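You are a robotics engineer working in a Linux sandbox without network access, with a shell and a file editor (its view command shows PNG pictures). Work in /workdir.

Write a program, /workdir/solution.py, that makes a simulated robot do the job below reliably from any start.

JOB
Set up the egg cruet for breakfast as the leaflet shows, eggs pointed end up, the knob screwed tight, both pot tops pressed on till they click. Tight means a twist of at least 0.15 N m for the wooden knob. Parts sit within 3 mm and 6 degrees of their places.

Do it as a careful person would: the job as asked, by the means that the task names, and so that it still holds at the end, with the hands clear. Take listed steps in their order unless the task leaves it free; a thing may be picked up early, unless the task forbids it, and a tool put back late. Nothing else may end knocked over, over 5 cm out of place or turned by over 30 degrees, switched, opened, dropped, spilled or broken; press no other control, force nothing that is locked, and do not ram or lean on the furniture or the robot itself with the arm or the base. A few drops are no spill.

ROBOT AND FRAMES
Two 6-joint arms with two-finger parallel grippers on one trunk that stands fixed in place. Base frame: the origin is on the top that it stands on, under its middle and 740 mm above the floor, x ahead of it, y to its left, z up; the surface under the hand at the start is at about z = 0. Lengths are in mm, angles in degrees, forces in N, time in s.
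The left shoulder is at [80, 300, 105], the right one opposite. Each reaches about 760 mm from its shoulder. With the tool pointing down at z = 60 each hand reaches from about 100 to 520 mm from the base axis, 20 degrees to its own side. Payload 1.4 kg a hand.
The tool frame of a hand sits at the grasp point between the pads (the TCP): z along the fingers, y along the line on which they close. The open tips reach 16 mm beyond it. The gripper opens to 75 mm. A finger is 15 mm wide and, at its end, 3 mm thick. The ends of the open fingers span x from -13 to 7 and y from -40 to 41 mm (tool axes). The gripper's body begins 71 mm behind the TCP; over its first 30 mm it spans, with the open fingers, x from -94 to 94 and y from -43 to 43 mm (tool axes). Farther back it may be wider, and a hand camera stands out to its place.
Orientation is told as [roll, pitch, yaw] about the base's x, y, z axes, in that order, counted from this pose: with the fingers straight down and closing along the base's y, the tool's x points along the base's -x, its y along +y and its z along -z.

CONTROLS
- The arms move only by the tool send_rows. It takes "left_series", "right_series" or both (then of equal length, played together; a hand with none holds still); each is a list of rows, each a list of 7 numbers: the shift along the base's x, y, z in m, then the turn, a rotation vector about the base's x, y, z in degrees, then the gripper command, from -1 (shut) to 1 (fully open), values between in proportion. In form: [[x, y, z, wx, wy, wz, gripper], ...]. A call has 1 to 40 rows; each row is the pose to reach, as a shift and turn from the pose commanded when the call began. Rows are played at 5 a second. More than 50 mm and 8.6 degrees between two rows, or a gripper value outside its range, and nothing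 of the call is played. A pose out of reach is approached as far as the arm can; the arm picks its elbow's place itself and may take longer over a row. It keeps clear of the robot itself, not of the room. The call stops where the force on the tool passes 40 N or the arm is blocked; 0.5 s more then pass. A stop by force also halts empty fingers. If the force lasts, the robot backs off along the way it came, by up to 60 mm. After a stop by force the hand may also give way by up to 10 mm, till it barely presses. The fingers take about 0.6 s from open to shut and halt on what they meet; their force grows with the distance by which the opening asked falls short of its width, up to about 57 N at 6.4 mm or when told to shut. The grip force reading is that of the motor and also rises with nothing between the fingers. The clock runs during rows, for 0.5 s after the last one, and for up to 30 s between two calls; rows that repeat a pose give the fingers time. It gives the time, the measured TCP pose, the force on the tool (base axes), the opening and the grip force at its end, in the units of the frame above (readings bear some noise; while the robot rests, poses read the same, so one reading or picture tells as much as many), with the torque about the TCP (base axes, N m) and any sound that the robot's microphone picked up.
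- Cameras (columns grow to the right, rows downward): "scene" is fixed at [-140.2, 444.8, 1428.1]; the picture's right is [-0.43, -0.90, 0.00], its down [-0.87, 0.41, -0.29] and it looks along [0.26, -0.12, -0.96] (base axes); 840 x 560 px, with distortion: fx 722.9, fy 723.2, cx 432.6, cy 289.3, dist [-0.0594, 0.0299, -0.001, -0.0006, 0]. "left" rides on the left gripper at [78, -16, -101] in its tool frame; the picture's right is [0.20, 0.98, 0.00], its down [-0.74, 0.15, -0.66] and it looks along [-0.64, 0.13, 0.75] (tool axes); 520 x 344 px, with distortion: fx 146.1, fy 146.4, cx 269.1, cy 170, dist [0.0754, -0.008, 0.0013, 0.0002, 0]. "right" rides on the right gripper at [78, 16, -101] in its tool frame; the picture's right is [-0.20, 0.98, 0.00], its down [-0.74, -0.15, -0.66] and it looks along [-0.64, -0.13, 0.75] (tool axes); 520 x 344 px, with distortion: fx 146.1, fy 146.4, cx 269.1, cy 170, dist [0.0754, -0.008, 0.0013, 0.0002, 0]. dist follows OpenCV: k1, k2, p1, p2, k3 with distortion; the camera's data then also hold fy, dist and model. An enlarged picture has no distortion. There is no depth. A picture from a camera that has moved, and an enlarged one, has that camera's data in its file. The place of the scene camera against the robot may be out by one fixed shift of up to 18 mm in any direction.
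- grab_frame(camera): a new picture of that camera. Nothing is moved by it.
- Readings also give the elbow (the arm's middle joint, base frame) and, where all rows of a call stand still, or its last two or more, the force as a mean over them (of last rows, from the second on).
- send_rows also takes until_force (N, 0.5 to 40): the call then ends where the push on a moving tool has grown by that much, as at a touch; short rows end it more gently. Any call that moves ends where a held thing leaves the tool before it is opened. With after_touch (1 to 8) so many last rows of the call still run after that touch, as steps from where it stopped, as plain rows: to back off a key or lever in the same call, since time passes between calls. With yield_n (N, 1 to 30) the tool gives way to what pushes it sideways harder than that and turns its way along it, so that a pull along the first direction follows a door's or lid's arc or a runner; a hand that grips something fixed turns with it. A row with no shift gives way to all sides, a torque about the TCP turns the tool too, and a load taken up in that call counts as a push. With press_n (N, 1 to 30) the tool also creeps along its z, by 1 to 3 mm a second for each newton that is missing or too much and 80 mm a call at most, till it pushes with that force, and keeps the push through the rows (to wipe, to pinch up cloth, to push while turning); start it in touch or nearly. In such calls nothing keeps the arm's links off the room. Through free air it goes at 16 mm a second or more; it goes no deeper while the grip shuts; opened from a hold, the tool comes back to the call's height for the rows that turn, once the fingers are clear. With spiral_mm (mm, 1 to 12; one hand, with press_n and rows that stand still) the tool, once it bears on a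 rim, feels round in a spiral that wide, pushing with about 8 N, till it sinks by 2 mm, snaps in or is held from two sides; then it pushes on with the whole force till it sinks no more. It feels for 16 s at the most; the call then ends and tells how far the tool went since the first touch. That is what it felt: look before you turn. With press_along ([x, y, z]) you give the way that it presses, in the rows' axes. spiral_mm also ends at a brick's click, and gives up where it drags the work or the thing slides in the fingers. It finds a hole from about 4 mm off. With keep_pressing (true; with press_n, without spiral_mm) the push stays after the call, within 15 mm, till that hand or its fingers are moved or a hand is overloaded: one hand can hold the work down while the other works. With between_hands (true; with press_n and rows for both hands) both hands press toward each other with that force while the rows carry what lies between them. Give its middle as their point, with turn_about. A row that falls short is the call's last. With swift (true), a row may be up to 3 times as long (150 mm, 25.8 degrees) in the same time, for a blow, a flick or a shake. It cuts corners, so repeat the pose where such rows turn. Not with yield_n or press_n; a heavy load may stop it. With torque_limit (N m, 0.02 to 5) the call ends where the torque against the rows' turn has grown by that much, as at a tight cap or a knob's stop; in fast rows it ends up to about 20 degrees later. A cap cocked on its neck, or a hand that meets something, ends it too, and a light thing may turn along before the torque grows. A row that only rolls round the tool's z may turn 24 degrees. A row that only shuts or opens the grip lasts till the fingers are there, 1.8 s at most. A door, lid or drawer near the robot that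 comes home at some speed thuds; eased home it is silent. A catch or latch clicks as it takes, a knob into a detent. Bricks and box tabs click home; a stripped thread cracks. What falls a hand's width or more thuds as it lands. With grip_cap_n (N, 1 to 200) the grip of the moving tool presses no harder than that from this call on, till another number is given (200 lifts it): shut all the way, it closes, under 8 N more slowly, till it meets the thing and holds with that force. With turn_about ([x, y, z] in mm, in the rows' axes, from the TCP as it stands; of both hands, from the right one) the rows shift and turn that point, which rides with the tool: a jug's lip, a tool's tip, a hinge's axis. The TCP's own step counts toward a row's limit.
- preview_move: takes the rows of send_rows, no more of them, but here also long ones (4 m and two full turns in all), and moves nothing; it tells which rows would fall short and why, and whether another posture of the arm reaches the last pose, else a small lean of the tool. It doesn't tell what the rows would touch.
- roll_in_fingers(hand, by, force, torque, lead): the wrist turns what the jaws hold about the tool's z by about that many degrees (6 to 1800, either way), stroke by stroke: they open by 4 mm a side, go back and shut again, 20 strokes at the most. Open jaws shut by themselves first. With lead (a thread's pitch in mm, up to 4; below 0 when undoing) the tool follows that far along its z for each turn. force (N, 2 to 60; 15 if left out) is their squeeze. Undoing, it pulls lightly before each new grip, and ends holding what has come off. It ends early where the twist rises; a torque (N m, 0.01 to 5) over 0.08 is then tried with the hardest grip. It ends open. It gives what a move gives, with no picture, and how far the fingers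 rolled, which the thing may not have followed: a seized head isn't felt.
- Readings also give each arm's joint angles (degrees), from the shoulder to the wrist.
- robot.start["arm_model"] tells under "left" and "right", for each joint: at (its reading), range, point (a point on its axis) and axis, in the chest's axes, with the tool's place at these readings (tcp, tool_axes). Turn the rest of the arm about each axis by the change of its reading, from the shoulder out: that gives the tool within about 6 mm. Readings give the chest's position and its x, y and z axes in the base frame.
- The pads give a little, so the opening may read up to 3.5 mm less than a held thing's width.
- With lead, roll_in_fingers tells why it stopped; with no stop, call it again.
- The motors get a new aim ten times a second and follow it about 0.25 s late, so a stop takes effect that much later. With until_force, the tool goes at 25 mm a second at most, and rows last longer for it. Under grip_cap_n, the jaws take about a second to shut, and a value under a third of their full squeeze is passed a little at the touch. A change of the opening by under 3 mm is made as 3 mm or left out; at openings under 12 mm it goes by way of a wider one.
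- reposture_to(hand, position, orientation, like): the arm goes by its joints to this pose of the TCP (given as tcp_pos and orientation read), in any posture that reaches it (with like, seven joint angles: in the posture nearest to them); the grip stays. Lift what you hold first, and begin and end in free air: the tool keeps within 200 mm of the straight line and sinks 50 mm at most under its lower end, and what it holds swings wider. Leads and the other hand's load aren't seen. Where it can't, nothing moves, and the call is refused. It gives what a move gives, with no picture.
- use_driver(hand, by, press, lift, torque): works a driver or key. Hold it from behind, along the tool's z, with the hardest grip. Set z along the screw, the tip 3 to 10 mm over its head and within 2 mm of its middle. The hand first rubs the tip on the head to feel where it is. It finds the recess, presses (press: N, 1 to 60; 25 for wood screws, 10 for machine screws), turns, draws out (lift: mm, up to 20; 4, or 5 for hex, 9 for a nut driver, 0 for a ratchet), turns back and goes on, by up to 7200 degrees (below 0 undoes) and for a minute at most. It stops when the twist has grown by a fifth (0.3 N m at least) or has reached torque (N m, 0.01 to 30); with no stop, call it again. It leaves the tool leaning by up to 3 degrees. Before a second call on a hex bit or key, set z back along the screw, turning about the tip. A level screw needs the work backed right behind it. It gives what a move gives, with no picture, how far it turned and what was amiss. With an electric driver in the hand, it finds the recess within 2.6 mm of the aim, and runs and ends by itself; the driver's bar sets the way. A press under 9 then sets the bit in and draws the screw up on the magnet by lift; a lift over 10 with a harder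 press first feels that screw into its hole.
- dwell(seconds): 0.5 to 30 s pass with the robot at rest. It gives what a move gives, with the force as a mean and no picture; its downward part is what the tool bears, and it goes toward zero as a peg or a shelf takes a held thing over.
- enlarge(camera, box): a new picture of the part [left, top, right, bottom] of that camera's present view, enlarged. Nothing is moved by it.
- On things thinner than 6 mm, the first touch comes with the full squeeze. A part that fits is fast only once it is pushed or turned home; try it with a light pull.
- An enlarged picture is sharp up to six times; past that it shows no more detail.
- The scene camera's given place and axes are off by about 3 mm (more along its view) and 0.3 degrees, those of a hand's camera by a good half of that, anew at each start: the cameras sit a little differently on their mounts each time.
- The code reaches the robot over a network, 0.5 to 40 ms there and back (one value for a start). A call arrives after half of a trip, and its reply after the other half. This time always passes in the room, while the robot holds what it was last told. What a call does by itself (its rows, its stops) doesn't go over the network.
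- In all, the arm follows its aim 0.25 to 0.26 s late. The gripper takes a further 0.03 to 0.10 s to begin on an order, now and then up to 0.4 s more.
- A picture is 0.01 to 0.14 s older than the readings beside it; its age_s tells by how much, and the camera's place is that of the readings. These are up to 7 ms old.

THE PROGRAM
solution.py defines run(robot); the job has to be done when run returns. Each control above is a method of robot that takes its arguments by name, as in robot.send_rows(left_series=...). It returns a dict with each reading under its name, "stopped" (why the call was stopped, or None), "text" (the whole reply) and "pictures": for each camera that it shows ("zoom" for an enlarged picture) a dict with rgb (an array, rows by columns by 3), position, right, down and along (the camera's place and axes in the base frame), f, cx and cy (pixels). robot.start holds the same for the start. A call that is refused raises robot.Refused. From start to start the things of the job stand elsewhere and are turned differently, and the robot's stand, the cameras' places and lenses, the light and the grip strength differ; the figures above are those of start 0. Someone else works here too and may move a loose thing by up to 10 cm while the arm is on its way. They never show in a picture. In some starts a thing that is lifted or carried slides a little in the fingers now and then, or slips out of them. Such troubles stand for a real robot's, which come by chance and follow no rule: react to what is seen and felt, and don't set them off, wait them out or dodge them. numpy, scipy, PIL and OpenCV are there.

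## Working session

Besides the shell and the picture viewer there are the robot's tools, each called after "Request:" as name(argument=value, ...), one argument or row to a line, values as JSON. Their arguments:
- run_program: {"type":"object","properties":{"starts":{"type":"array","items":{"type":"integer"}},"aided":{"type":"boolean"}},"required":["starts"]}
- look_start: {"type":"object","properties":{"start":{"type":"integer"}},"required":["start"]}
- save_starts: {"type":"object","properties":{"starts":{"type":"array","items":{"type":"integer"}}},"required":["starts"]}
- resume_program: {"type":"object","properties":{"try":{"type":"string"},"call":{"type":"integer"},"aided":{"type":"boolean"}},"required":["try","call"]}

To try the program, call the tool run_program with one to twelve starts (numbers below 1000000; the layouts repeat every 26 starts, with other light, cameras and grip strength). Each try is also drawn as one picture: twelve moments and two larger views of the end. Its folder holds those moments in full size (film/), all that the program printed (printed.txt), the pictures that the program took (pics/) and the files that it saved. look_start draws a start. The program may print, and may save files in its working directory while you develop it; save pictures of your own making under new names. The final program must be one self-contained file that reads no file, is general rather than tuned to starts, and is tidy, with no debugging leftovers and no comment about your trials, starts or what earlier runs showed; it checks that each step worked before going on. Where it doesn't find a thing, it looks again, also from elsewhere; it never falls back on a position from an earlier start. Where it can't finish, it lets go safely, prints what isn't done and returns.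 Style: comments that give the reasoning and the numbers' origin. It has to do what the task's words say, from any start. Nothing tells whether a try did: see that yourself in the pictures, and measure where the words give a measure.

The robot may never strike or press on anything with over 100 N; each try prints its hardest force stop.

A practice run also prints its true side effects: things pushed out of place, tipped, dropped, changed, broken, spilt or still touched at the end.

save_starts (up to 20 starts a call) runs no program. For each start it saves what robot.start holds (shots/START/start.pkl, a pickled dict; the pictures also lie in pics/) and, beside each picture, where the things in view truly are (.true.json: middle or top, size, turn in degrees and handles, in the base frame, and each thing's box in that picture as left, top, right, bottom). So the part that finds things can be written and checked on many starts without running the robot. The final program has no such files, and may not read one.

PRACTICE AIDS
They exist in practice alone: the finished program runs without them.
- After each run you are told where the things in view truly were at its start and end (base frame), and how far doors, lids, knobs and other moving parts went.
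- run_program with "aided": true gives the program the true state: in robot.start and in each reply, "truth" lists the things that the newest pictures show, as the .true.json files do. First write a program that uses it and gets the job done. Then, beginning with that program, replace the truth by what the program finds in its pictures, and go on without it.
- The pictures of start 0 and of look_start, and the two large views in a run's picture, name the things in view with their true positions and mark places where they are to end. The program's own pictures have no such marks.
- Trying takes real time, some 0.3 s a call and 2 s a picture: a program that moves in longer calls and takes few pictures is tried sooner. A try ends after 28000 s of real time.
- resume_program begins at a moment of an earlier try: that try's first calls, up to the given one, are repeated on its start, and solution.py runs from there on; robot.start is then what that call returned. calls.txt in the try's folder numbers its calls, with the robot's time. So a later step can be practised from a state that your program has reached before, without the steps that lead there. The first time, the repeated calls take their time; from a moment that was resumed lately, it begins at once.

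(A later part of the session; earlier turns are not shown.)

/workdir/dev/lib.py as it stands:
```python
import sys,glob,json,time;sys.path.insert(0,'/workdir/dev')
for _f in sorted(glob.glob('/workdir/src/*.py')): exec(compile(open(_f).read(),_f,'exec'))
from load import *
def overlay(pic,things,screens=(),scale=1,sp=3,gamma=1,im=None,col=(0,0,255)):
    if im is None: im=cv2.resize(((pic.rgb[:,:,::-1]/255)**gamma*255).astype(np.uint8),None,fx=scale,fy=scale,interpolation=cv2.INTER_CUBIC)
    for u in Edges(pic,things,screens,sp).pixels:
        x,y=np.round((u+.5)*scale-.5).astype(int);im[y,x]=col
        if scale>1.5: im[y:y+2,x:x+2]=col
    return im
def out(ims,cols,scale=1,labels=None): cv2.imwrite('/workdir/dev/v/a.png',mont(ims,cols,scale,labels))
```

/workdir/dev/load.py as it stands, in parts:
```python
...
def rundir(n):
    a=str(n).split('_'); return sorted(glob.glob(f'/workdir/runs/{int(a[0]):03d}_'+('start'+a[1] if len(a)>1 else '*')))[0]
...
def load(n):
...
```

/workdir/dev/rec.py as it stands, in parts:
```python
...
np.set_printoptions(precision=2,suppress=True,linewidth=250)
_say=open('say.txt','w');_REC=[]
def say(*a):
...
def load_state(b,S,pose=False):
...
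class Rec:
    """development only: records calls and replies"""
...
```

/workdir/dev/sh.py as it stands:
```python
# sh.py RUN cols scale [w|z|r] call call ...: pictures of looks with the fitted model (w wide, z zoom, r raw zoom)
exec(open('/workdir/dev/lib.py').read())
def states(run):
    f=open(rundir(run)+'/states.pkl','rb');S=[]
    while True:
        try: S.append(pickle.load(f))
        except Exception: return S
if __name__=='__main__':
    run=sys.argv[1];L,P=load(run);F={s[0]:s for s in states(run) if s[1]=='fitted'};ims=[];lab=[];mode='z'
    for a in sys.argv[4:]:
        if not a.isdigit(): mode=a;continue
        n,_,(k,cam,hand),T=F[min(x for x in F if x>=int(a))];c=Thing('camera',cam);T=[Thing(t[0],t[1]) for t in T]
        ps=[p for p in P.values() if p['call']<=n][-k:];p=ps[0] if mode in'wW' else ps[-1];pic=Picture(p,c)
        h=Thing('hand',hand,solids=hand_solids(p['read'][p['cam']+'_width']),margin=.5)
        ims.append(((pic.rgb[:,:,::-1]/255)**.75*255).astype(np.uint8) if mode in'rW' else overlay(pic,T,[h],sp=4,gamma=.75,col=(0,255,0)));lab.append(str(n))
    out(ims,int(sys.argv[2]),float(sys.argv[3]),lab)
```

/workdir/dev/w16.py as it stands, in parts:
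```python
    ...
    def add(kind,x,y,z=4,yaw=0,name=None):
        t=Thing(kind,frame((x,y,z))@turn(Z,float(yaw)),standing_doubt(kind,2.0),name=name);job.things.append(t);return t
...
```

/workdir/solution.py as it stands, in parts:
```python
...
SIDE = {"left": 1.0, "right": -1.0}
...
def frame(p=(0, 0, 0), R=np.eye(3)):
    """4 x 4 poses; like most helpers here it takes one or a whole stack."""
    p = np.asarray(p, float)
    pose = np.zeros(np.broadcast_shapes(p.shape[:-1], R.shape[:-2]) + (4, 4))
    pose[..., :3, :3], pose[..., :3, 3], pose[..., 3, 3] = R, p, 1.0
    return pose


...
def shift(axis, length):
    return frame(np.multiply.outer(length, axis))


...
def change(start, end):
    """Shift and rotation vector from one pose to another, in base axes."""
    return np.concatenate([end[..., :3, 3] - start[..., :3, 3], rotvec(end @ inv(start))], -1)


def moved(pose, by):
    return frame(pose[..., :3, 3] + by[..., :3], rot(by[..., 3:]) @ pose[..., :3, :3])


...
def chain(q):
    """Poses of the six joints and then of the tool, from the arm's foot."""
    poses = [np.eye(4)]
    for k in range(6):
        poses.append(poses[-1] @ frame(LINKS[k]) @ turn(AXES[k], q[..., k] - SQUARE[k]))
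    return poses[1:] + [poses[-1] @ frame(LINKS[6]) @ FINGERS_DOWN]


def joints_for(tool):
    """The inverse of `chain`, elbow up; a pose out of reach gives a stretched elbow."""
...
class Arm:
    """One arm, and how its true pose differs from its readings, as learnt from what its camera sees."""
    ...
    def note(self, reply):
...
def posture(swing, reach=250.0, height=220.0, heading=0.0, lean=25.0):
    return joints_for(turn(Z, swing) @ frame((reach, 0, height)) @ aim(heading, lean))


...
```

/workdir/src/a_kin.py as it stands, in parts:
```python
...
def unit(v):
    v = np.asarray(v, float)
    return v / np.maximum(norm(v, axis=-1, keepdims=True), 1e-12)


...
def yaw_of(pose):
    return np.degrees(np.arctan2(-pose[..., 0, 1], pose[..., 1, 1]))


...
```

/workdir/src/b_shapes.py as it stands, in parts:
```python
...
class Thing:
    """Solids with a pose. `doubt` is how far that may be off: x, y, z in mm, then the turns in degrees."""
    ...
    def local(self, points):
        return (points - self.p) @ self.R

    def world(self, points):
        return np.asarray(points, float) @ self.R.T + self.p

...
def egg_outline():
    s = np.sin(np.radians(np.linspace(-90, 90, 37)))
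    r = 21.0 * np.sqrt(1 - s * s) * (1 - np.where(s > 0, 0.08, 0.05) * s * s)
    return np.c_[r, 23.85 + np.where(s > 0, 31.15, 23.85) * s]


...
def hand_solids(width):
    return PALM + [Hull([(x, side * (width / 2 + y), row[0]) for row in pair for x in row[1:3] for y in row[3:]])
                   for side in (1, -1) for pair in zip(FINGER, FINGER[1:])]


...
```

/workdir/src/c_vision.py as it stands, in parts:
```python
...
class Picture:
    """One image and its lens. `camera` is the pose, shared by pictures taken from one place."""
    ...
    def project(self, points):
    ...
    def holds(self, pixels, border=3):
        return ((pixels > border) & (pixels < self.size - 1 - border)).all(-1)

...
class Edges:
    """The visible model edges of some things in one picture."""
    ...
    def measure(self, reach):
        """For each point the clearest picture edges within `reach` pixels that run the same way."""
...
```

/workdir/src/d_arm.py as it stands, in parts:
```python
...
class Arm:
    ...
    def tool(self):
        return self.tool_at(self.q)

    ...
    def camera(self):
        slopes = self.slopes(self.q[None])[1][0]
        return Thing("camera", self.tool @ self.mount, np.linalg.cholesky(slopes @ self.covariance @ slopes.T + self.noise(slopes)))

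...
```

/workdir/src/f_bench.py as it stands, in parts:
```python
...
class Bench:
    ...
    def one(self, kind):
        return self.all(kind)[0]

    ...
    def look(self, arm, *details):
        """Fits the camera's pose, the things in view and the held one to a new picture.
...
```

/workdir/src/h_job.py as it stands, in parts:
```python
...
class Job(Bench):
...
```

```bash
cd /workdir && cat > dev/lag2.py <<'E'
exec(open('/workdir/dev/lib.py').read())
for st in (0,1,4,5,6,7,8,10,14,16,17,20):
  L,P=load('11_%d'%st);o=[]
  for h in SIDE:
    R=type('R',(),dict(start=L[0][3]));a=Arm(R,h);cmd=chain(a.q)[-1];D=[];F=[]
    for n,name,kw,r,tag in L:
        if h+'_series' in kw:
            row=np.array(kw[h+'_series'][-1]);cmd=moved(cmd,np.r_[row[:3]*1000,row[3:6]]);a.note(r);D.append(a.q-joints_for(cmd));F.append(norm(a.force))
    o+=[np.std(D,0),round(max(F),1)]
  print(st,*o)
E
python dev/lag2.py
cat > dev/e8.py <<'E'
def run(robot):
    robot=Rec(robot);arms=[Arm(robot,h) for h in SIDE];rng=np.random.default_rng(0);out=[]
    cmd=[chain(a.q)[-1] for a in arms]
    def go(paths):
        kw={}
        for i,(a,p) in enumerate(zip(arms,paths)):
            T=chain(np.array(p))[-1];s=change(cmd[i],T);cmd[i]=T[-1]
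            kw[a.hand+'_series']=np.c_[s[:,:3]/1000,s[:,3:],np.ones(len(s))].tolist()
        r=robot.send_rows(**kw)
        for a in arms: a.note(r)
    Q=[a.q for a in arms]
    for ip,(r,z,hd,ln) in enumerate([(340,170,0,15),(420,150,20,25),(250,150,-30,15),(430,200,0,35)]):
        Q1=[posture(8.*SIDE[a.hand]*(ip>0),r,z,hd,ln) for a in arms];go([np.linspace(a,b,12) for a,b in zip(Q,Q1)]);Q=Q1
        for rep in range(6):
            for name in 'ABCDEFG':
                paths=[];d=np.array([.6,-1,-1,1,.4,.4])
                for q0 in Q:
                    T=frame(rng.normal(0,1.2,3))@chain(q0)[-1];q=joints_for(T)
                    if name=='A': p=joints_for(shift(Z,[4,7,7,6,4.5,3,1.5,.5,0])@T);p[1:4,0]+=(.7,.35,.1)
                    else: p=q+np.outer(dict(B=[1.3,1.3,0],C=[2,2,1,0],D=[1.2,-.9,.7,-.55,.45,-.35,.25,-.15,0],E=[1.6,1.6,1.2,.8,.4,0],F=[1.2,-1,1,-.8,.8,-.6,.6,-.4,0],G=[1.5,1.5,0,-.7,0])[name],d)
                    paths.append(p)
                go(paths)
                for i,a in enumerate(arms): out.append((ip,name,i,a.q-paths[i][-1],change(cmd[i],chain(a.q)[-1])))
    _pk.dump(out,open('out.pkl','wb'))
E
cat src/*.py dev/rec.py dev/e8.py > solution.py
```

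```text
0 [0.36 0.31 0.45 0.34 0.2  0.21] 8.2 [0.24 0.33 0.3  0.18 0.31 0.32] 7.3
1 [0.32 0.34 0.37 0.25 0.23 0.28] 4.8 [0.37 0.28 0.37 0.28 0.24 0.27] 6.2
4 [0.21 0.37 0.43 0.29 0.15 0.2 ] 7.8 [0.34 0.22 0.47 0.31 0.26 0.27] 7.1
5 [0.36 0.27 0.42 0.35 0.22 0.29] 7.5 [0.26 0.43 0.5  0.22 0.21 0.19] 5.9
6 [0.27 0.19 0.22 0.17 0.19 0.18] 6.4 [0.22 0.24 0.28 0.23 0.2  0.25] 8.0
7 [0.21 0.24 0.27 0.17 0.18 0.24] 8.6 [0.24 0.25 0.24 0.26 0.21 0.29] 8.3
8 [0.35 0.29 0.39 0.26 0.33 0.33] 8.2 [0.24 0.34 0.41 0.2  0.17 0.28] 7.0
10 [0.36 0.38 0.42 0.32 0.19 0.2 ] 7.9 [0.26 0.3  0.36 0.32 0.18 0.29] 4.8
14 [0.22 0.21 0.23 0.21 0.24 0.17] 8.3 [0.2  0.21 0.28 0.26 0.19 0.22] 6.1
16 [0.33 0.31 0.36 0.18 0.23 0.28] 6.7 [0.28 0.25 0.32 0.27 0.22 0.24] 5.6
17 [0.24 0.23 0.4  0.25 0.21 0.23] 4.0 [0.43 0.23 0.38 0.29 0.31 0.35] 5.2
20 [0.26 0.28 0.29 0.24 0.2  0.13] 6.6 [0.25 0.26 0.29 0.25 0.21 0.16] 8.2
```

Request:
run_program(
  starts=[16,10],
  aided=true,
)

```text
start 16: the program ran to its end; ended at 320 s after 172 calls; force stops 0; side effects: none; picture: runs/014_start16/film.png
truly, at the start (base frame, mm): cruet base middle [332.0, 21.0, 63.0], turned -87.0 degrees; column middle [433.0, 232.0, 45.0], turned -87.0 degrees; teal egg cup middle [234.0, 405.0, 27.0], turned 40.0 degrees; boiled egg middle [329.0, 396.0, 32.0], turned -87.0 degrees; teal egg cup middle [238.0, 321.0, 27.0], turned 4.0 degrees; boiled egg middle [334.0, 311.0, 32.0], turned -87.0 degrees; teal egg cup middle [244.0, 221.0, 27.0], turned -87.0 degrees; boiled egg middle [424.0, 401.0, 32.0], turned -87.0 degrees; teal egg cup middle [338.0, 226.0, 27.0], turned -87.0 degrees; boiled egg middle [428.0, 317.0, 32.0], turned -87.0 degrees; salt pot middle [350.0, -298.0,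 31.0], turned -90.0 degrees; pepper pot middle [350.0, -364.0, 31.0], turned -90.0 degrees; spoon gallery middle [335.0, -205.0, 13.0], turned -78.0 degrees; egg spoon middle [440.0, -198.0, 61.0], turned -90.0 degrees; egg spoon middle [440.0, -248.0, 61.0], turned -90.0 degrees; egg spoon middle [440.0, -298.0, 61.0], turned -90.0 degrees
truly, at the end (base frame, mm): cruet base middle [332.0, 21.0, 63.0], turned -87.0 degrees; column middle [433.0, 232.0, 45.0], turned -87.0 degrees; boiled egg middle [329.0, 396.0, 32.0], turned -87.0 degrees; teal egg cup middle [238.0, 321.0, 27.0], turned 4.0 degrees; boiled egg middle [334.0, 311.0, 32.0], turned -87.0 degrees; teal egg cup middle [244.0, 221.0, 27.0], turned -87.0 degrees; boiled egg middle [424.0, 401.0, 32.0], turned -87.0 degrees; teal egg cup middle [338.0, 226.0, 27.0], turned -87.0 degrees; boiled egg middle [428.0, 317.0, 32.0], turned -87.0 degrees; salt pot middle [350.0, -298.0, 31.0], turned -90.0 degrees; pepper pot middle [350.0, -364.0, 31.0], turned -90.0 degrees; spoon gallery middle [335.0, -205.0, 13.0], turned -78.0 degrees; egg spoon middle [440.0, -198.0, 61.0], turned -90.0 degrees; egg spoon middle [440.0, -248.0, 61.0], turned -90.0 degrees; egg spoon middle [440.0, -298.0, 61.0], turned -90.0 degrees; egg spoon middle [440.0, -348.0, 61.0], turned -90.0 degrees

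start 10: the program ran to its end; ended at 321 s after 172 calls; force stops 0; side effects: none; picture: runs/014_start10/film.png
truly, at the start (base frame, mm): cruet base middle [335.0, 119.0, 63.0], turned -97.0 degrees; column middle [430.0, 322.0, 45.0], turned -90.0 degrees; teal egg cup middle [63.0, 538.0, 23.0], turned 171.0 degrees; boiled egg middle [335.0, 492.0, 32.0], turned -90.0 degrees; teal egg cup middle [261.0, 488.0, 27.0], turned -49.0 degrees; boiled egg middle [335.0, 407.0, 32.0], turned -90.0 degrees; boiled egg middle [430.0, 492.0, 32.0], turned -90.0 degrees; teal egg cup middle [335.0, 322.0, 27.0], turned -90.0 degrees; boiled egg middle [430.0, 407.0, 32.0], turned -90.0 degrees; salt pot middle [350.0, -198.0, 31.0], turned -90.0 degrees; pepper pot middle [350.0, -264.0, 31.0], turned -90.0 degrees; spoon gallery middle [335.0, -105.0, 13.0], turned -78.0 degrees; egg spoon middle [440.0, -98.0, 61.0], turned -90.0 degrees; egg spoon middle [440.0, -148.0, 61.0], turned -90.0 degrees; egg spoon middle [440.0, -198.0, 61.0], turned -90.0 degrees; egg spoon middle [440.0, -248.0, 61.0], turned -90.0 degrees
truly, at the end (base frame, mm): cruet base middle [335.0, 119.0, 63.0], turned -97.0 degrees; column middle [430.0, 322.0, 45.0], turned -90.0 degrees; teal egg cup middle [63.0, 538.0, 23.0], turned 171.0 degrees; boiled egg middle [335.0, 492.0, 32.0], turned -90.0 degrees; teal egg cup middle [261.0, 488.0, 27.0], turned -49.0 degrees; boiled egg middle [335.0, 407.0, 32.0], turned -90.0 degrees; teal egg cup middle [240.0, 322.0, 27.0], turned -90.0 degrees; boiled egg middle [430.0, 492.0, 32.0], turned -90.0 degrees; teal egg cup middle [335.0, 322.0, 27.0], turned -90.0 degrees; boiled egg middle [430.0, 407.0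, 32.0], turned -90.0 degrees; salt pot middle [350.0, -198.0, 31.0], turned -90.0 degrees; pepper pot middle [350.0, -264.0, 31.0], turned -90.0 degrees; spoon gallery middle [335.0, -105.0, 13.0], turned -78.0 degrees; egg spoon middle [440.0, -98.0, 61.0], turned -90.0 degrees; egg spoon middle [440.0, -148.0, 61.0], turned -90.0 degrees; egg spoon middle [440.0, -198.0, 61.0], turned -90.0 degrees
```

```bash
cd /workdir; cat > dev/lag3.py <<'E'
exec(open('/workdir/dev/lib.py').read())
for d in sorted(glob.glob('/workdir/runs/%03d_*'%int(sys.argv[1]))):
    O=pickle.load(open(d+'/out.pkl','rb'))
    for name in dict.fromkeys(o[1] for o in O):
        G=[np.array([np.r_[o[3],o[4][:3]] for o in O if o[:3]==(ip,name,i)]) for ip in range(4) for i in range(2)]
        print(d[-7:],name,'sd',np.sqrt(np.mean([g.var(0,ddof=1) for g in G],0)),'mean',np.mean(G,(0,1)),'between',np.std([g.mean(0) for g in G],0)[6:])
E
python dev/lag3.py 14
```

```text
start10 A sd [0.09 0.15 0.22 0.18 0.14 0.09 0.4  0.45 0.96] mean [ 0.07  0.12 -0.24  0.29  0.01  0.07 -0.26  0.43  0.35] between [0.27 0.35 0.49]
start10 B sd [0.13 0.25 0.4  0.31 0.13 0.14 0.71 0.72 1.18] mean [ 0.09 -0.47 -0.1   0.09  0.16  0.18 -0.61  0.94  3.21] between [0.39 0.41 0.67]
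start10 C sd [0.18 0.21 0.3  0.25 0.17 0.18 0.78 1.03 0.93] mean [ 0.12 -0.44 -0.11  0.17  0.19  0.22 -0.83  1.17  3.12] between [0.59 0.22 0.95]
start10 D sd [0.1  0.22 0.31 0.2  0.11 0.13 0.65 0.53 0.82] mean [-0.04 -0.    0.02  0.05  0.06  0.08 -0.31 -0.14 -0.13] between [0.24 0.28 0.46]
start10 E sd [0.15 0.19 0.25 0.17 0.15 0.15 0.64 0.8  0.86] mean [ 0.13 -0.31 -0.15  0.22  0.17  0.18 -0.74  1.14  2.5 ] between [0.31 0.58 0.68]
start10 F sd [0.14 0.18 0.31 0.21 0.11 0.12 0.63 0.86 0.99] mean [ 0.01 -0.03  0.16 -0.03  0.03 -0.   -0.47  0.14 -0.66] between [0.29 0.27 0.31]
start10 G sd [0.16 0.16 0.29 0.25 0.1  0.13 0.74 0.97 0.9 ] mean [-0.01  0.05  0.11 -0.03  0.01  0.04 -0.22 -0.12 -0.74] between [0.31 0.53 0.63]
start16 A sd [0.07 0.12 0.26 0.23 0.1  0.11 0.43 0.37 0.9 ] mean [ 0.05  0.15 -0.31  0.33  0.09  0.09 -0.17  0.55  0.38] between [0.27 0.3  0.38]
start16 B sd [0.13 0.19 0.34 0.29 0.12 0.13 0.65 0.65 0.74] mean [ 0.17 -0.44 -0.23  0.19  0.12  0.14 -0.55  1.36  3.67] between [0.29 0.37 0.72]
start16 C sd [0.13 0.19 0.33 0.26 0.12 0.12 0.59 0.65 0.89] mean [ 0.17 -0.35 -0.26  0.25  0.2   0.23 -0.59  1.45  3.3 ] between [0.25 0.34 0.64]
start16 D sd [0.09 0.13 0.2  0.17 0.1  0.1  0.49 0.51 0.7 ] mean [-0.02 -0.01 -0.02  0.08  0.07  0.06 -0.3   0.11  0.02] between [0.23 0.31 0.36]
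start16 E sd [0.1  0.19 0.23 0.19 0.11 0.13 0.64 0.5  0.7 ] mean [ 0.13 -0.3  -0.19  0.23  0.17  0.2  -0.65  1.18  2.62] between [0.32 0.24 0.67]
start16 F sd [0.11 0.18 0.28 0.22 0.09 0.11 0.56 0.63 0.61] mean [ 0.01  0.02  0.1  -0.03  0.07  0.04 -0.21  0.25 -0.62] between [0.32 0.18 0.56]
start16 G sd [0.12 0.13 0.22 0.18 0.1  0.11 0.61 0.65 0.56] mean [ 0.01  0.06  0.14 -0.04  0.06  0.02 -0.27  0.27 -0.96] between [0.24 0.33 0.55]
```

```bash
cd /workdir && grep -B2 hover runs/013_start16/say.txt | grep look | sed -n 2,16p | cut -c1-70; cat > dev/e8.py <<'E'
def run(robot):
    robot=Rec(robot);arms=[Arm(robot,h) for h in SIDE];rng=np.random.default_rng(0);out=[]
    def go(paths):
        kw={}
        for i,(a,T) in enumerate(zip(arms,paths)):
            s=change(chain(a.q)[-1],np.array(T))
            kw[a.hand+'_series']=np.c_[s[:,:3]/1000,s[:,3:],np.ones(len(s))].tolist()
        r=robot.send_rows(**kw)
        for a in arms: a.note(r)
    def toward(Ts,fr): go([moved(chain(a.q)[-1],np.outer(fr,change(chain(a.q)[-1],T))) for a,T in zip(arms,Ts)])
    def err(Ts): return [change(T,chain(a.q)[-1]) for a,T in zip(arms,Ts)]
    for ip,(r,z,hd,ln) in enumerate([(340,170,0,15),(420,150,20,25),(250,150,-30,15),(430,200,0,35)]):
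        T0=[chain(posture(8.*SIDE[a.hand]*(ip>0),r,z,hd,ln))[-1] for a in arms];toward(T0,np.linspace(.1,1,12))
        for rep in range(3):
            for name,fr in dict(A=[1],B=[.6],C=[2,1,.5]).items():
                Ts=[frame(rng.normal(0,2.5,3))@T for T in T0];toward([frame(rng.normal(0,2.5,3)+14*Z)@T for T in Ts],[.5,1])
                toward(Ts,[.4,.7,.9,1]);E=[err(Ts)]
                for k in range(4): toward(Ts,fr);E.append(err(Ts))
                toward([shift(Z,-5)@chain(a.q)[-1] for a in arms],[.33,.67,1]);E.append(err(Ts));out.append((name,np.array(E)))
    _pk.dump(out,open('out.pkl','wb'))
E
cat src/*.py dev/rec.py dev/e8.py > solution.py
```

```text
49 look left 0.66 cam [ 0.34  0.16 -0.07  0.1   0.01  0.06] low []
52 look left 0.66 cam [-0.04  0.02  0.24  0.05  0.04  0.09] low []
84 look left 0.68 cam [ 1.05  1.06 -1.26  0.05  0.13 -0.07] low []
89 look left 0.65 cam [-0.12 -0.1  -0.42  0.05 -0.02 -0.03] low []
94 look left 0.66 cam [ 0.13  0.21  0.1  -0.06  0.02  0.02] low []
99 look left 0.65 cam [-0.17 -0.12  0.04  0.06  0.03  0.02] low []
126 look left 0.65 cam [-2.61 -0.75 -0.26  0.35 -0.24 -0.12] low []
130 look left 0.66 cam [ 1.58  1.38 -0.1  -0.15 -0.05  0.15] low []
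133 look left 0.66 cam [ 0.54  0.17 -0.37 -0.09 -0.02  0.1 ] low []
136 look left 0.66 cam [-0.12 -0.15  0.12 -0.04 -0.1   0.02] low []
164 look left 0.68 cam [ 0.12  0.92 -0.21 -0.22 -0.02 -0.  ] low []
169 look left 0.68 cam [-0.4  -0.72  0.06  0.05  0.02 -0.08] low []
174 look left 0.68 cam [ 0.2   0.67  0.07 -0.06  0.09  0.16] low []
179 look left 0.65 cam [ 0.01 -0.37  0.    0.03  0.14 -0.16] low []
204 look left 0.68 cam [-0.09  0.62  0.29 -0.16 -0.12  0.09] low []
```

Request:
run_program(
  starts=[10],
  aided=true,
)

```text
start 10: the program ran to its end; ended at 264 s after 256 calls; force stops 0; side effects: none; picture: runs/015_start10/film.png
truly, at the start (base frame, mm): cruet base middle [335.0, 119.0, 63.0], turned -97.0 degrees; column middle [430.0, 322.0, 45.0], turned -90.0 degrees; teal egg cup middle [63.0, 538.0, 23.0], turned 171.0 degrees; boiled egg middle [335.0, 492.0, 32.0], turned -90.0 degrees; teal egg cup middle [261.0, 488.0, 27.0], turned -49.0 degrees; boiled egg middle [335.0, 407.0, 32.0], turned -90.0 degrees; boiled egg middle [430.0, 492.0, 32.0], turned -90.0 degrees; teal egg cup middle [335.0, 322.0, 27.0], turned -90.0 degrees; boiled egg middle [430.0, 407.0, 32.0], turned -90.0 degrees; salt pot middle [350.0, -198.0, 31.0], turned -90.0 degrees; pepper pot middle [350.0, -264.0, 31.0], turned -90.0 degrees; spoon gallery middle [335.0, -105.0, 13.0], turned -78.0 degrees; egg spoon middle [440.0, -98.0, 61.0], turned -90.0 degrees; egg spoon middle [440.0, -148.0, 61.0], turned -90.0 degrees; egg spoon middle [440.0, -198.0, 61.0], turned -90.0 degrees; egg spoon middle [440.0, -248.0, 61.0], turned -90.0 degrees
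truly, at the end (base frame, mm): cruet base middle [335.0, 119.0, 63.0], turned -97.0 degrees; column middle [430.0, 322.0, 45.0], turned -90.0 degrees; teal egg cup middle [63.0, 538.0, 23.0], turned 171.0 degrees; boiled egg middle [335.0, 492.0, 32.0], turned -90.0 degrees; teal egg cup middle [261.0, 488.0, 27.0], turned -49.0 degrees; boiled egg middle [335.0, 407.0, 32.0], turned -90.0 degrees; teal egg cup middle [240.0, 322.0, 27.0], turned -90.0 degrees; boiled egg middle [430.0, 492.0, 32.0], turned -90.0 degrees; teal egg cup middle [335.0, 322.0, 27.0], turned -90.0 degrees; boiled egg middle [430.0, 407.0, 32.0], turned -90.0 degrees; salt pot middle [350.0, -198.0, 31.0], turned -90.0 degrees; pepper pot middle [350.0, -264.0, 31.0], turned -90.0 degrees; spoon gallery middle [335.0, -105.0, 13.0], turned -78.0 degrees; egg spoon middle [440.0, -98.0, 61.0], turned -90.0 degrees; egg spoon middle [440.0, -148.0, 61.0], turned -90.0 degrees; egg spoon middle [440.0, -198.0, 61.0], turned -90.0 degrees
```

```bash
cd /workdir; python - <<'E'
exec(open('/workdir/dev/lib.py').read())
O=pickle.load(open(rundir(15)+'/out.pkl','rb'))
for name in 'ABC':
    E=np.concatenate([o[1] for o in O if o[0]==name],1)
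    print(name,'xy rms',np.sqrt((E[...,:2]**2).sum(-1).mean(1)),'z',E[...,2].mean(1),E[...,2].std(1),'best so far',np.minimum.accumulate(norm(E[:5,:,:2],axis=-1)).mean(1),'desc',np.sqrt(((E[5]-E[4])[:,:2]**2).sum(1).mean()))
print(O[0][1][:,0],O[9][1][:,0])
E
```

```text
A xy rms [1.59 0.72 0.56 0.57 0.52 0.85] z [ 1.65 -0.36 -0.56 -0.3   0.47 -3.33] [2.16 0.88 0.65 0.88 1.37 1.65] best so far [1.45 0.57 0.41 0.34 0.3 ] desc 0.7302967433402333
B xy rms [1.32 0.93 0.89 0.69 0.69 0.67] z [ 1.83  0.29 -0.11 -0.25 -0.25 -4.62] [1.9  1.08 0.97 1.07 1.1  1.18] best so far [1.17 0.76 0.5  0.35 0.3 ] desc 0.7419007121351839
C xy rms [1.45 0.91 0.86 0.69 0.69 0.92] z [ 1.37 -1.01  0.56  0.02  0.21 -4.27] [2.64 1.44 1.07 0.75 0.78 1.06] best so far [1.29 0.7  0.52 0.4  0.35] desc 0.8007808689023718
[[-0.11  1.23 -1.3  -0.    0.2   0.2 ]
 [ 0.19  0.13 -1.    0.    0.2  -0.1 ]
 [ 0.19  0.23 -1.    0.    0.2  -0.1 ]
 [ 0.19  0.63 -0.3  -0.    0.2   0.  ]
 [-0.41  0.33  2.1  -0.   -0.7  -0.1 ]
 [-0.41  0.03 -2.6  -0.   -0.6  -0.1 ]] [[ 1.01 -1.42  1.75 -0.08 -0.04 -0.04]
 [ 0.11 -0.22  0.15 -0.11 -0.17  0.22]
 [ 0.01  0.28  0.05  0.13 -0.05  0.04]
 [-0.09  0.08  0.15  0.13 -0.05  0.14]
 [-0.59  0.08  0.25  0.08  0.04  0.14]
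 [-0.79 -0.02 -3.95  0.07  0.26  0.08]]
```

```bash
cd /workdir && cat > dev/replay.py <<'E'
__name__,_n='x',__name__
exec(open('/workdir/dev/sh.py').read());__name__=_n
_src=open('/workdir/dev/rec.py').read().replace("open('say.txt','w')","sys.stdout");exec(_src)
class Fake:
    Refused=RuntimeError
    def __init__(s,L,n): s.L,s.n,s.start=L,n,L[0][3]
    def state(s,*a): pass
    def fitted(s,p,t,sc): s.last=(p,t,sc)
    def nxt(s,**kw):
        s.n+=1;return s.L[s.n][3]
    grab_frame=enlarge=nxt
_C={}
def at(run,n,what='look'):
    if run not in _C: _C[run]=load(run)[0],states(run)
    L,S=_C[run];s=[x for x in S if x[1]==what and x[0]<n][-1];job=Job(Fake(L,s[0]));load_state(job,s[3],True);return job,s[2]
def relook(run,n,pert=None):
    job,(h,details)=at(run,n);arm=job.arms[h=='right']
    if pert is not None: arm.rest=moved(arm.tool,np.array(pert,float))@inv(arm.tool)@arm.rest
    job.look(arm,*details);return job,arm
E
cat > dev/t12.py <<'E'
exec(open('/workdir/dev/replay.py').read())
say=lambda *a:0
rng=np.random.default_rng(0);ims=[]
for n in (126,130,133,164,169):
    t0=time.time();job,arm=relook(13,n);T=arm.tool;b=job.one('base');print(n,round(time.time()-t0,1),b.p,yaw_of(b.pose).round(2),b.score,b.local(T[:3,3]),np.sqrt(np.diag(job.robot.last[0][0].camera.covariance)),b.doubt)
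    if n<131: p,t,s=job.robot.last;ims+=[overlay(x,t,s,sp=4,col=(0,0,255)) for x in p]
    for k in range(3):
        job,arm=relook(13,n,rng.normal(0,[1.5]*3+[.3]*3));b=job.one('base');print('    ',change(T,arm.tool),b.local(arm.tool[:3,3]),round(b.score,2))
out(ims,2,1.4)
E
python dev/t12.py
```

```text
126 0.6 [330.93  21.37   0.  ] -86.77 0.5939522086584607 [ 47.92 -51.02  93.57] [0.45 0.33 0.19 0.05 0.07 0.1 ] [0.59 0.5  0.   0.   0.   0.25]
     [-0.01 -0.04 -0.    0.02 -0.    0.  ] [ 47.96 -51.01  93.57] 0.59
     [ 0.18  0.44 -0.17 -0.2  -0.03 -0.11] [ 47.52 -51.03  93.4 ] 0.59
     [-0.1   0.09 -0.11 -0.04 -0.07 -0.01] [ 47.86 -51.11  93.46] 0.59
130 0.3 [331.18  21.22   0.  ] -86.68 0.6185598037645444 [ 44.07 -46.91  80.25] [0.43 0.31 0.17 0.05 0.07 0.1 ] [0.59 0.5  0.   0.   0.   0.25]
     [-0.01 -0.01 -0.01  0.   -0.01  0.01] [ 44.08 -46.91  80.24] 0.62
     [-0.04  0.08 -0.02 -0.02 -0.02 -0.02] [ 44.02 -46.93  80.23] 0.62
     [-0.01 -0.02  0.   -0.   -0.    0.  ] [ 44.06 -46.91  80.25] 0.62
133 0.3 [331.23  21.17   0.  ] -86.63 0.6202381696705763 [ 45.19 -47.37  80.48] [0.43 0.31 0.17 0.05 0.07 0.1 ] [0.59 0.5  0.   0.   0.   0.25]
     [-0.05 -0.07  0.02  0.03  0.01  0.02] [ 45.24 -47.36  80.51] 0.63
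     [ 0.02 -0.04  0.03  0.02  0.02  0.  ] [ 45.24 -47.34  80.51] 0.62
     [-0.02  0.08 -0.   -0.02 -0.   -0.02] [ 45.16 -47.38  80.48] 0.62
164 0.3 [331.56  20.99   0.  ] -86.84 0.6444875654494475 [-52.75  43.6   90.86] [0.28 0.29 0.13 0.03 0.05 0.06] [0.53 0.5  0.   0.   0.   0.25]
     [-0.02  0.02 -0.   -0.   -0.01 -0.01] [-52.76  43.59  90.85] 0.64
     [ 0.02 -0.02 -0.    0.    0.01  0.  ] [-52.74  43.61  90.85] 0.65
     [-0.01  0.01 -0.01 -0.   -0.   -0.  ] [-52.75  43.6   90.85] 0.64
169 0.3 [331.58  20.96   0.  ] -86.85 0.663674457400642 [-48.58  44.06  76.39] [0.26 0.29 0.12 0.03 0.05 0.06] [0.5  0.5  0.   0.   0.   0.25]
     [ 0.03 -0.01 -0.01  0.    0.01  0.01] [-48.6   44.09  76.38] 0.66
     [-0.04  0.04  0.01 -0.01 -0.01 -0.01] [-48.6   44.05  76.4 ] 0.66
     [-0.02  0.01 -0.   -0.   -0.01 -0.  ] [-48.59  44.05  76.39] 0.66
```

View /workdir/dev/v/a.png

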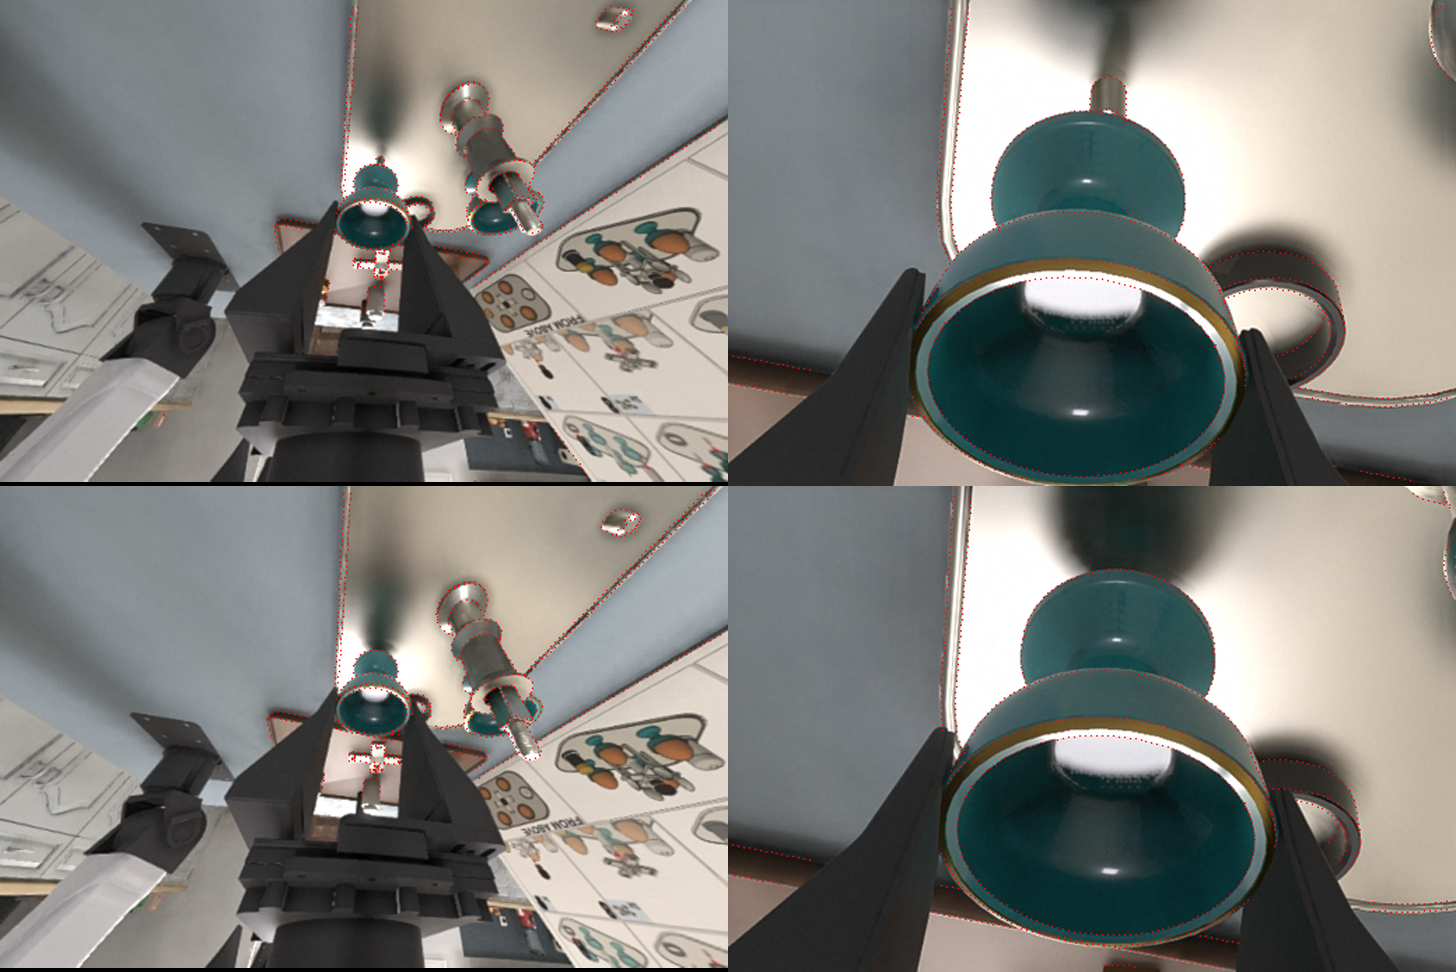

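```bash
cd /workdir && rm -f dev/v/a.png && python dev/sh.py 13 3 0.95 z 315 323 327 330 334 344
```

```text
(no output)
```

View /workdir/dev/v/a.png

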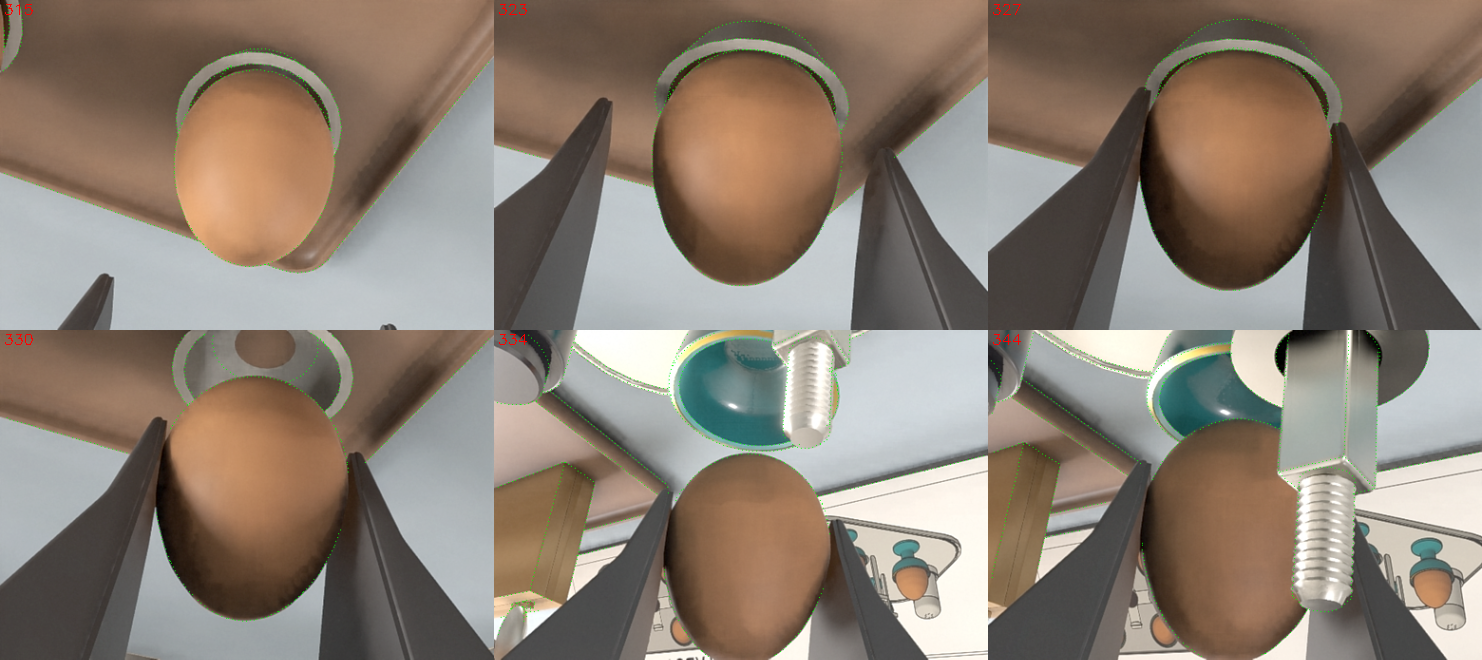

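```bash
cd /workdir && python - <<'E'
import json,glob,collections
S=collections.defaultdict(set)
for f in glob.glob('shots/*/pics/*.true.json'):
    d=json.load(open(f));d=d if isinstance(d,list) else d.get('things',d)
    for t in d: S[t['name']].add(tuple(t.get('size',())))
for k,v in S.items(): print(k,list(v)[:3],len(v))
print(d[0])
E
cat > dev/t13.py <<'E'
exec(open('/workdir/dev/replay.py').read())
from scipy.optimize import least_squares
L,P=load(13);F={s[0]:s for s in states(13) if s[1]=='fitted'}
obs=[]
for n,(_,_,(k,cam,hand),T) in F.items():
    if n>323: continue
    c=Thing('camera',cam);T=[Thing(t[0],t[1]) for t in T]
    for p in [p for p in P.values() if p['call']<=n][-k:]:
        pic=Picture(p,c);h=Thing('hand',hand,solids=hand_solids(p['read'][p['cam']+'_width']),margin=.5)
        for e in T:
            if e.kind=='egg' and pic.f[0]/c.local(e.p+24*Z)[2]>1.3 and c.local(e.p+24*Z)[2]>40 and pic.holds(pic.project(e.p+24*Z)):
                E=Edges(pic,[e],T+[h],4)
                if len(E.owner)<30: continue
                E.measure(4);ok=E.clear[:,0]>.6;W=E.world()
                nrm=unit(np.cross(W-c.p,[0,0,1.]));pull=np.stack([((pic.project(W+0.1*d)-E.pixels)*E.across).sum(1)*10 for d in np.eye(3)],1)
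                W=W+pull/(pull**2).sum(1)[:,None]*E.place[:,:1]
                if ok.sum()>20: obs.append((n,c.p-e.p,unit(W-c.p)[ok],np.median(norm(pull,axis=1))))
print(len(obs),[(o[0],round(o[3],1),round(np.degrees(np.arcsin(-o[2][:,2].mean())))) for o in obs][::4])
def outline(g):
    a=np.radians(np.linspace(-90,90,73));s=np.sin(a)
    return np.c_[g[0]*np.cos(a)*(1+g[3]*s+g[4]*s*s+g[5]*s**3),g[1]+g[2]*s]
def res(x,O=None):
    O=outline(x[:6]) if O is None else O;N=unit(np.diff(O,axis=0))[:,::-1]*[1,-1];d=(N*O[:-1]).sum(1);R=[]
    for (n,c,rays,sc),o in zip(obs,x[6:].reshape(-1,2)):
        t=((27*Z-c)@rays.T)[:,None]+np.linspace(-12,12,17);p=c+np.r_[o,0]+t[...,None]*rays[:,None]
        R.append((np.stack([norm(p[...,:2],axis=-1),p[...,2]],-1)@N.T-d).max(-1).min(-1)*min(sc,4)/2)
    return np.r_[np.concatenate(R),x[6:]*.3]
obs=sorted(obs,key=lambda o:-o[3])[:24]
x0=np.r_[21,27.5,27.5,-.12,0,0,np.zeros(2*len(obs))]
r=least_squares(lambda x:res(np.r_[x0[:6],x],egg_outline()),x0[6:],loss='cauchy',f_scale=.2,max_nfev=10);print('old',r.cost,np.median(abs(r.fun)))
r=least_squares(res,x0,loss='cauchy',f_scale=.2,max_nfev=15);print(r.x[:6].round(3).tolist(),r.cost,np.median(abs(r.fun)));O=outline(r.x);print(O[O[:,0].argmax()])
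r=least_squares(lambda x:res(np.r_[x[:2],27.5,x[3],0,0,x[6:]]),x0,loss='cauchy',f_scale=.2,max_nfev=15);print(r.x[:6].round(3).tolist(),r.cost,np.median(abs(r.fun)))
E
time python dev/t13.py
```

```text
cruet base [(250.0, 160.0, 125.0)] 1
column [(30.0, 30.0, 82.0)] 1
teal egg cup [(50.0, 50.0, 45.0)] 1
boiled egg [(42.0, 42.0, 55.0)] 1
salt pot [(32.0, 32.0, 54.0)] 1
pepper pot [(32.0, 32.0, 54.0)] 1
spoon gallery [(85.0, 85.0, 17.0)] 1
egg spoon [(22.0, 6.0, 106.0)] 1
{'name': 'cruet base', 'centre': [368.0, 221.0, 63.0], 'size': [250.0, 160.0, 125.0], 'yaw': -93.0, 'tilt': 0, 'foot_top_z': [0.0, 125.0], 'box': [-10, 122, 81, 203]}
7 [(152, np.float64(1.9), 37), (323, np.float64(2.9), 54)]
old 14.681975718487937 0.19491810349176575
[20.647, 27.442, 27.472, -0.111, 0.011, 0.015] 10.052551250851831 0.12702584359810487
[20.77 23.86]
[20.637, 27.627, 41.577, -0.108, 3.92, 3.542] 10.29520054686714 0.13157647883451773
real	0m2.717s
user	0m3.833s
sys	0m0.124s
```

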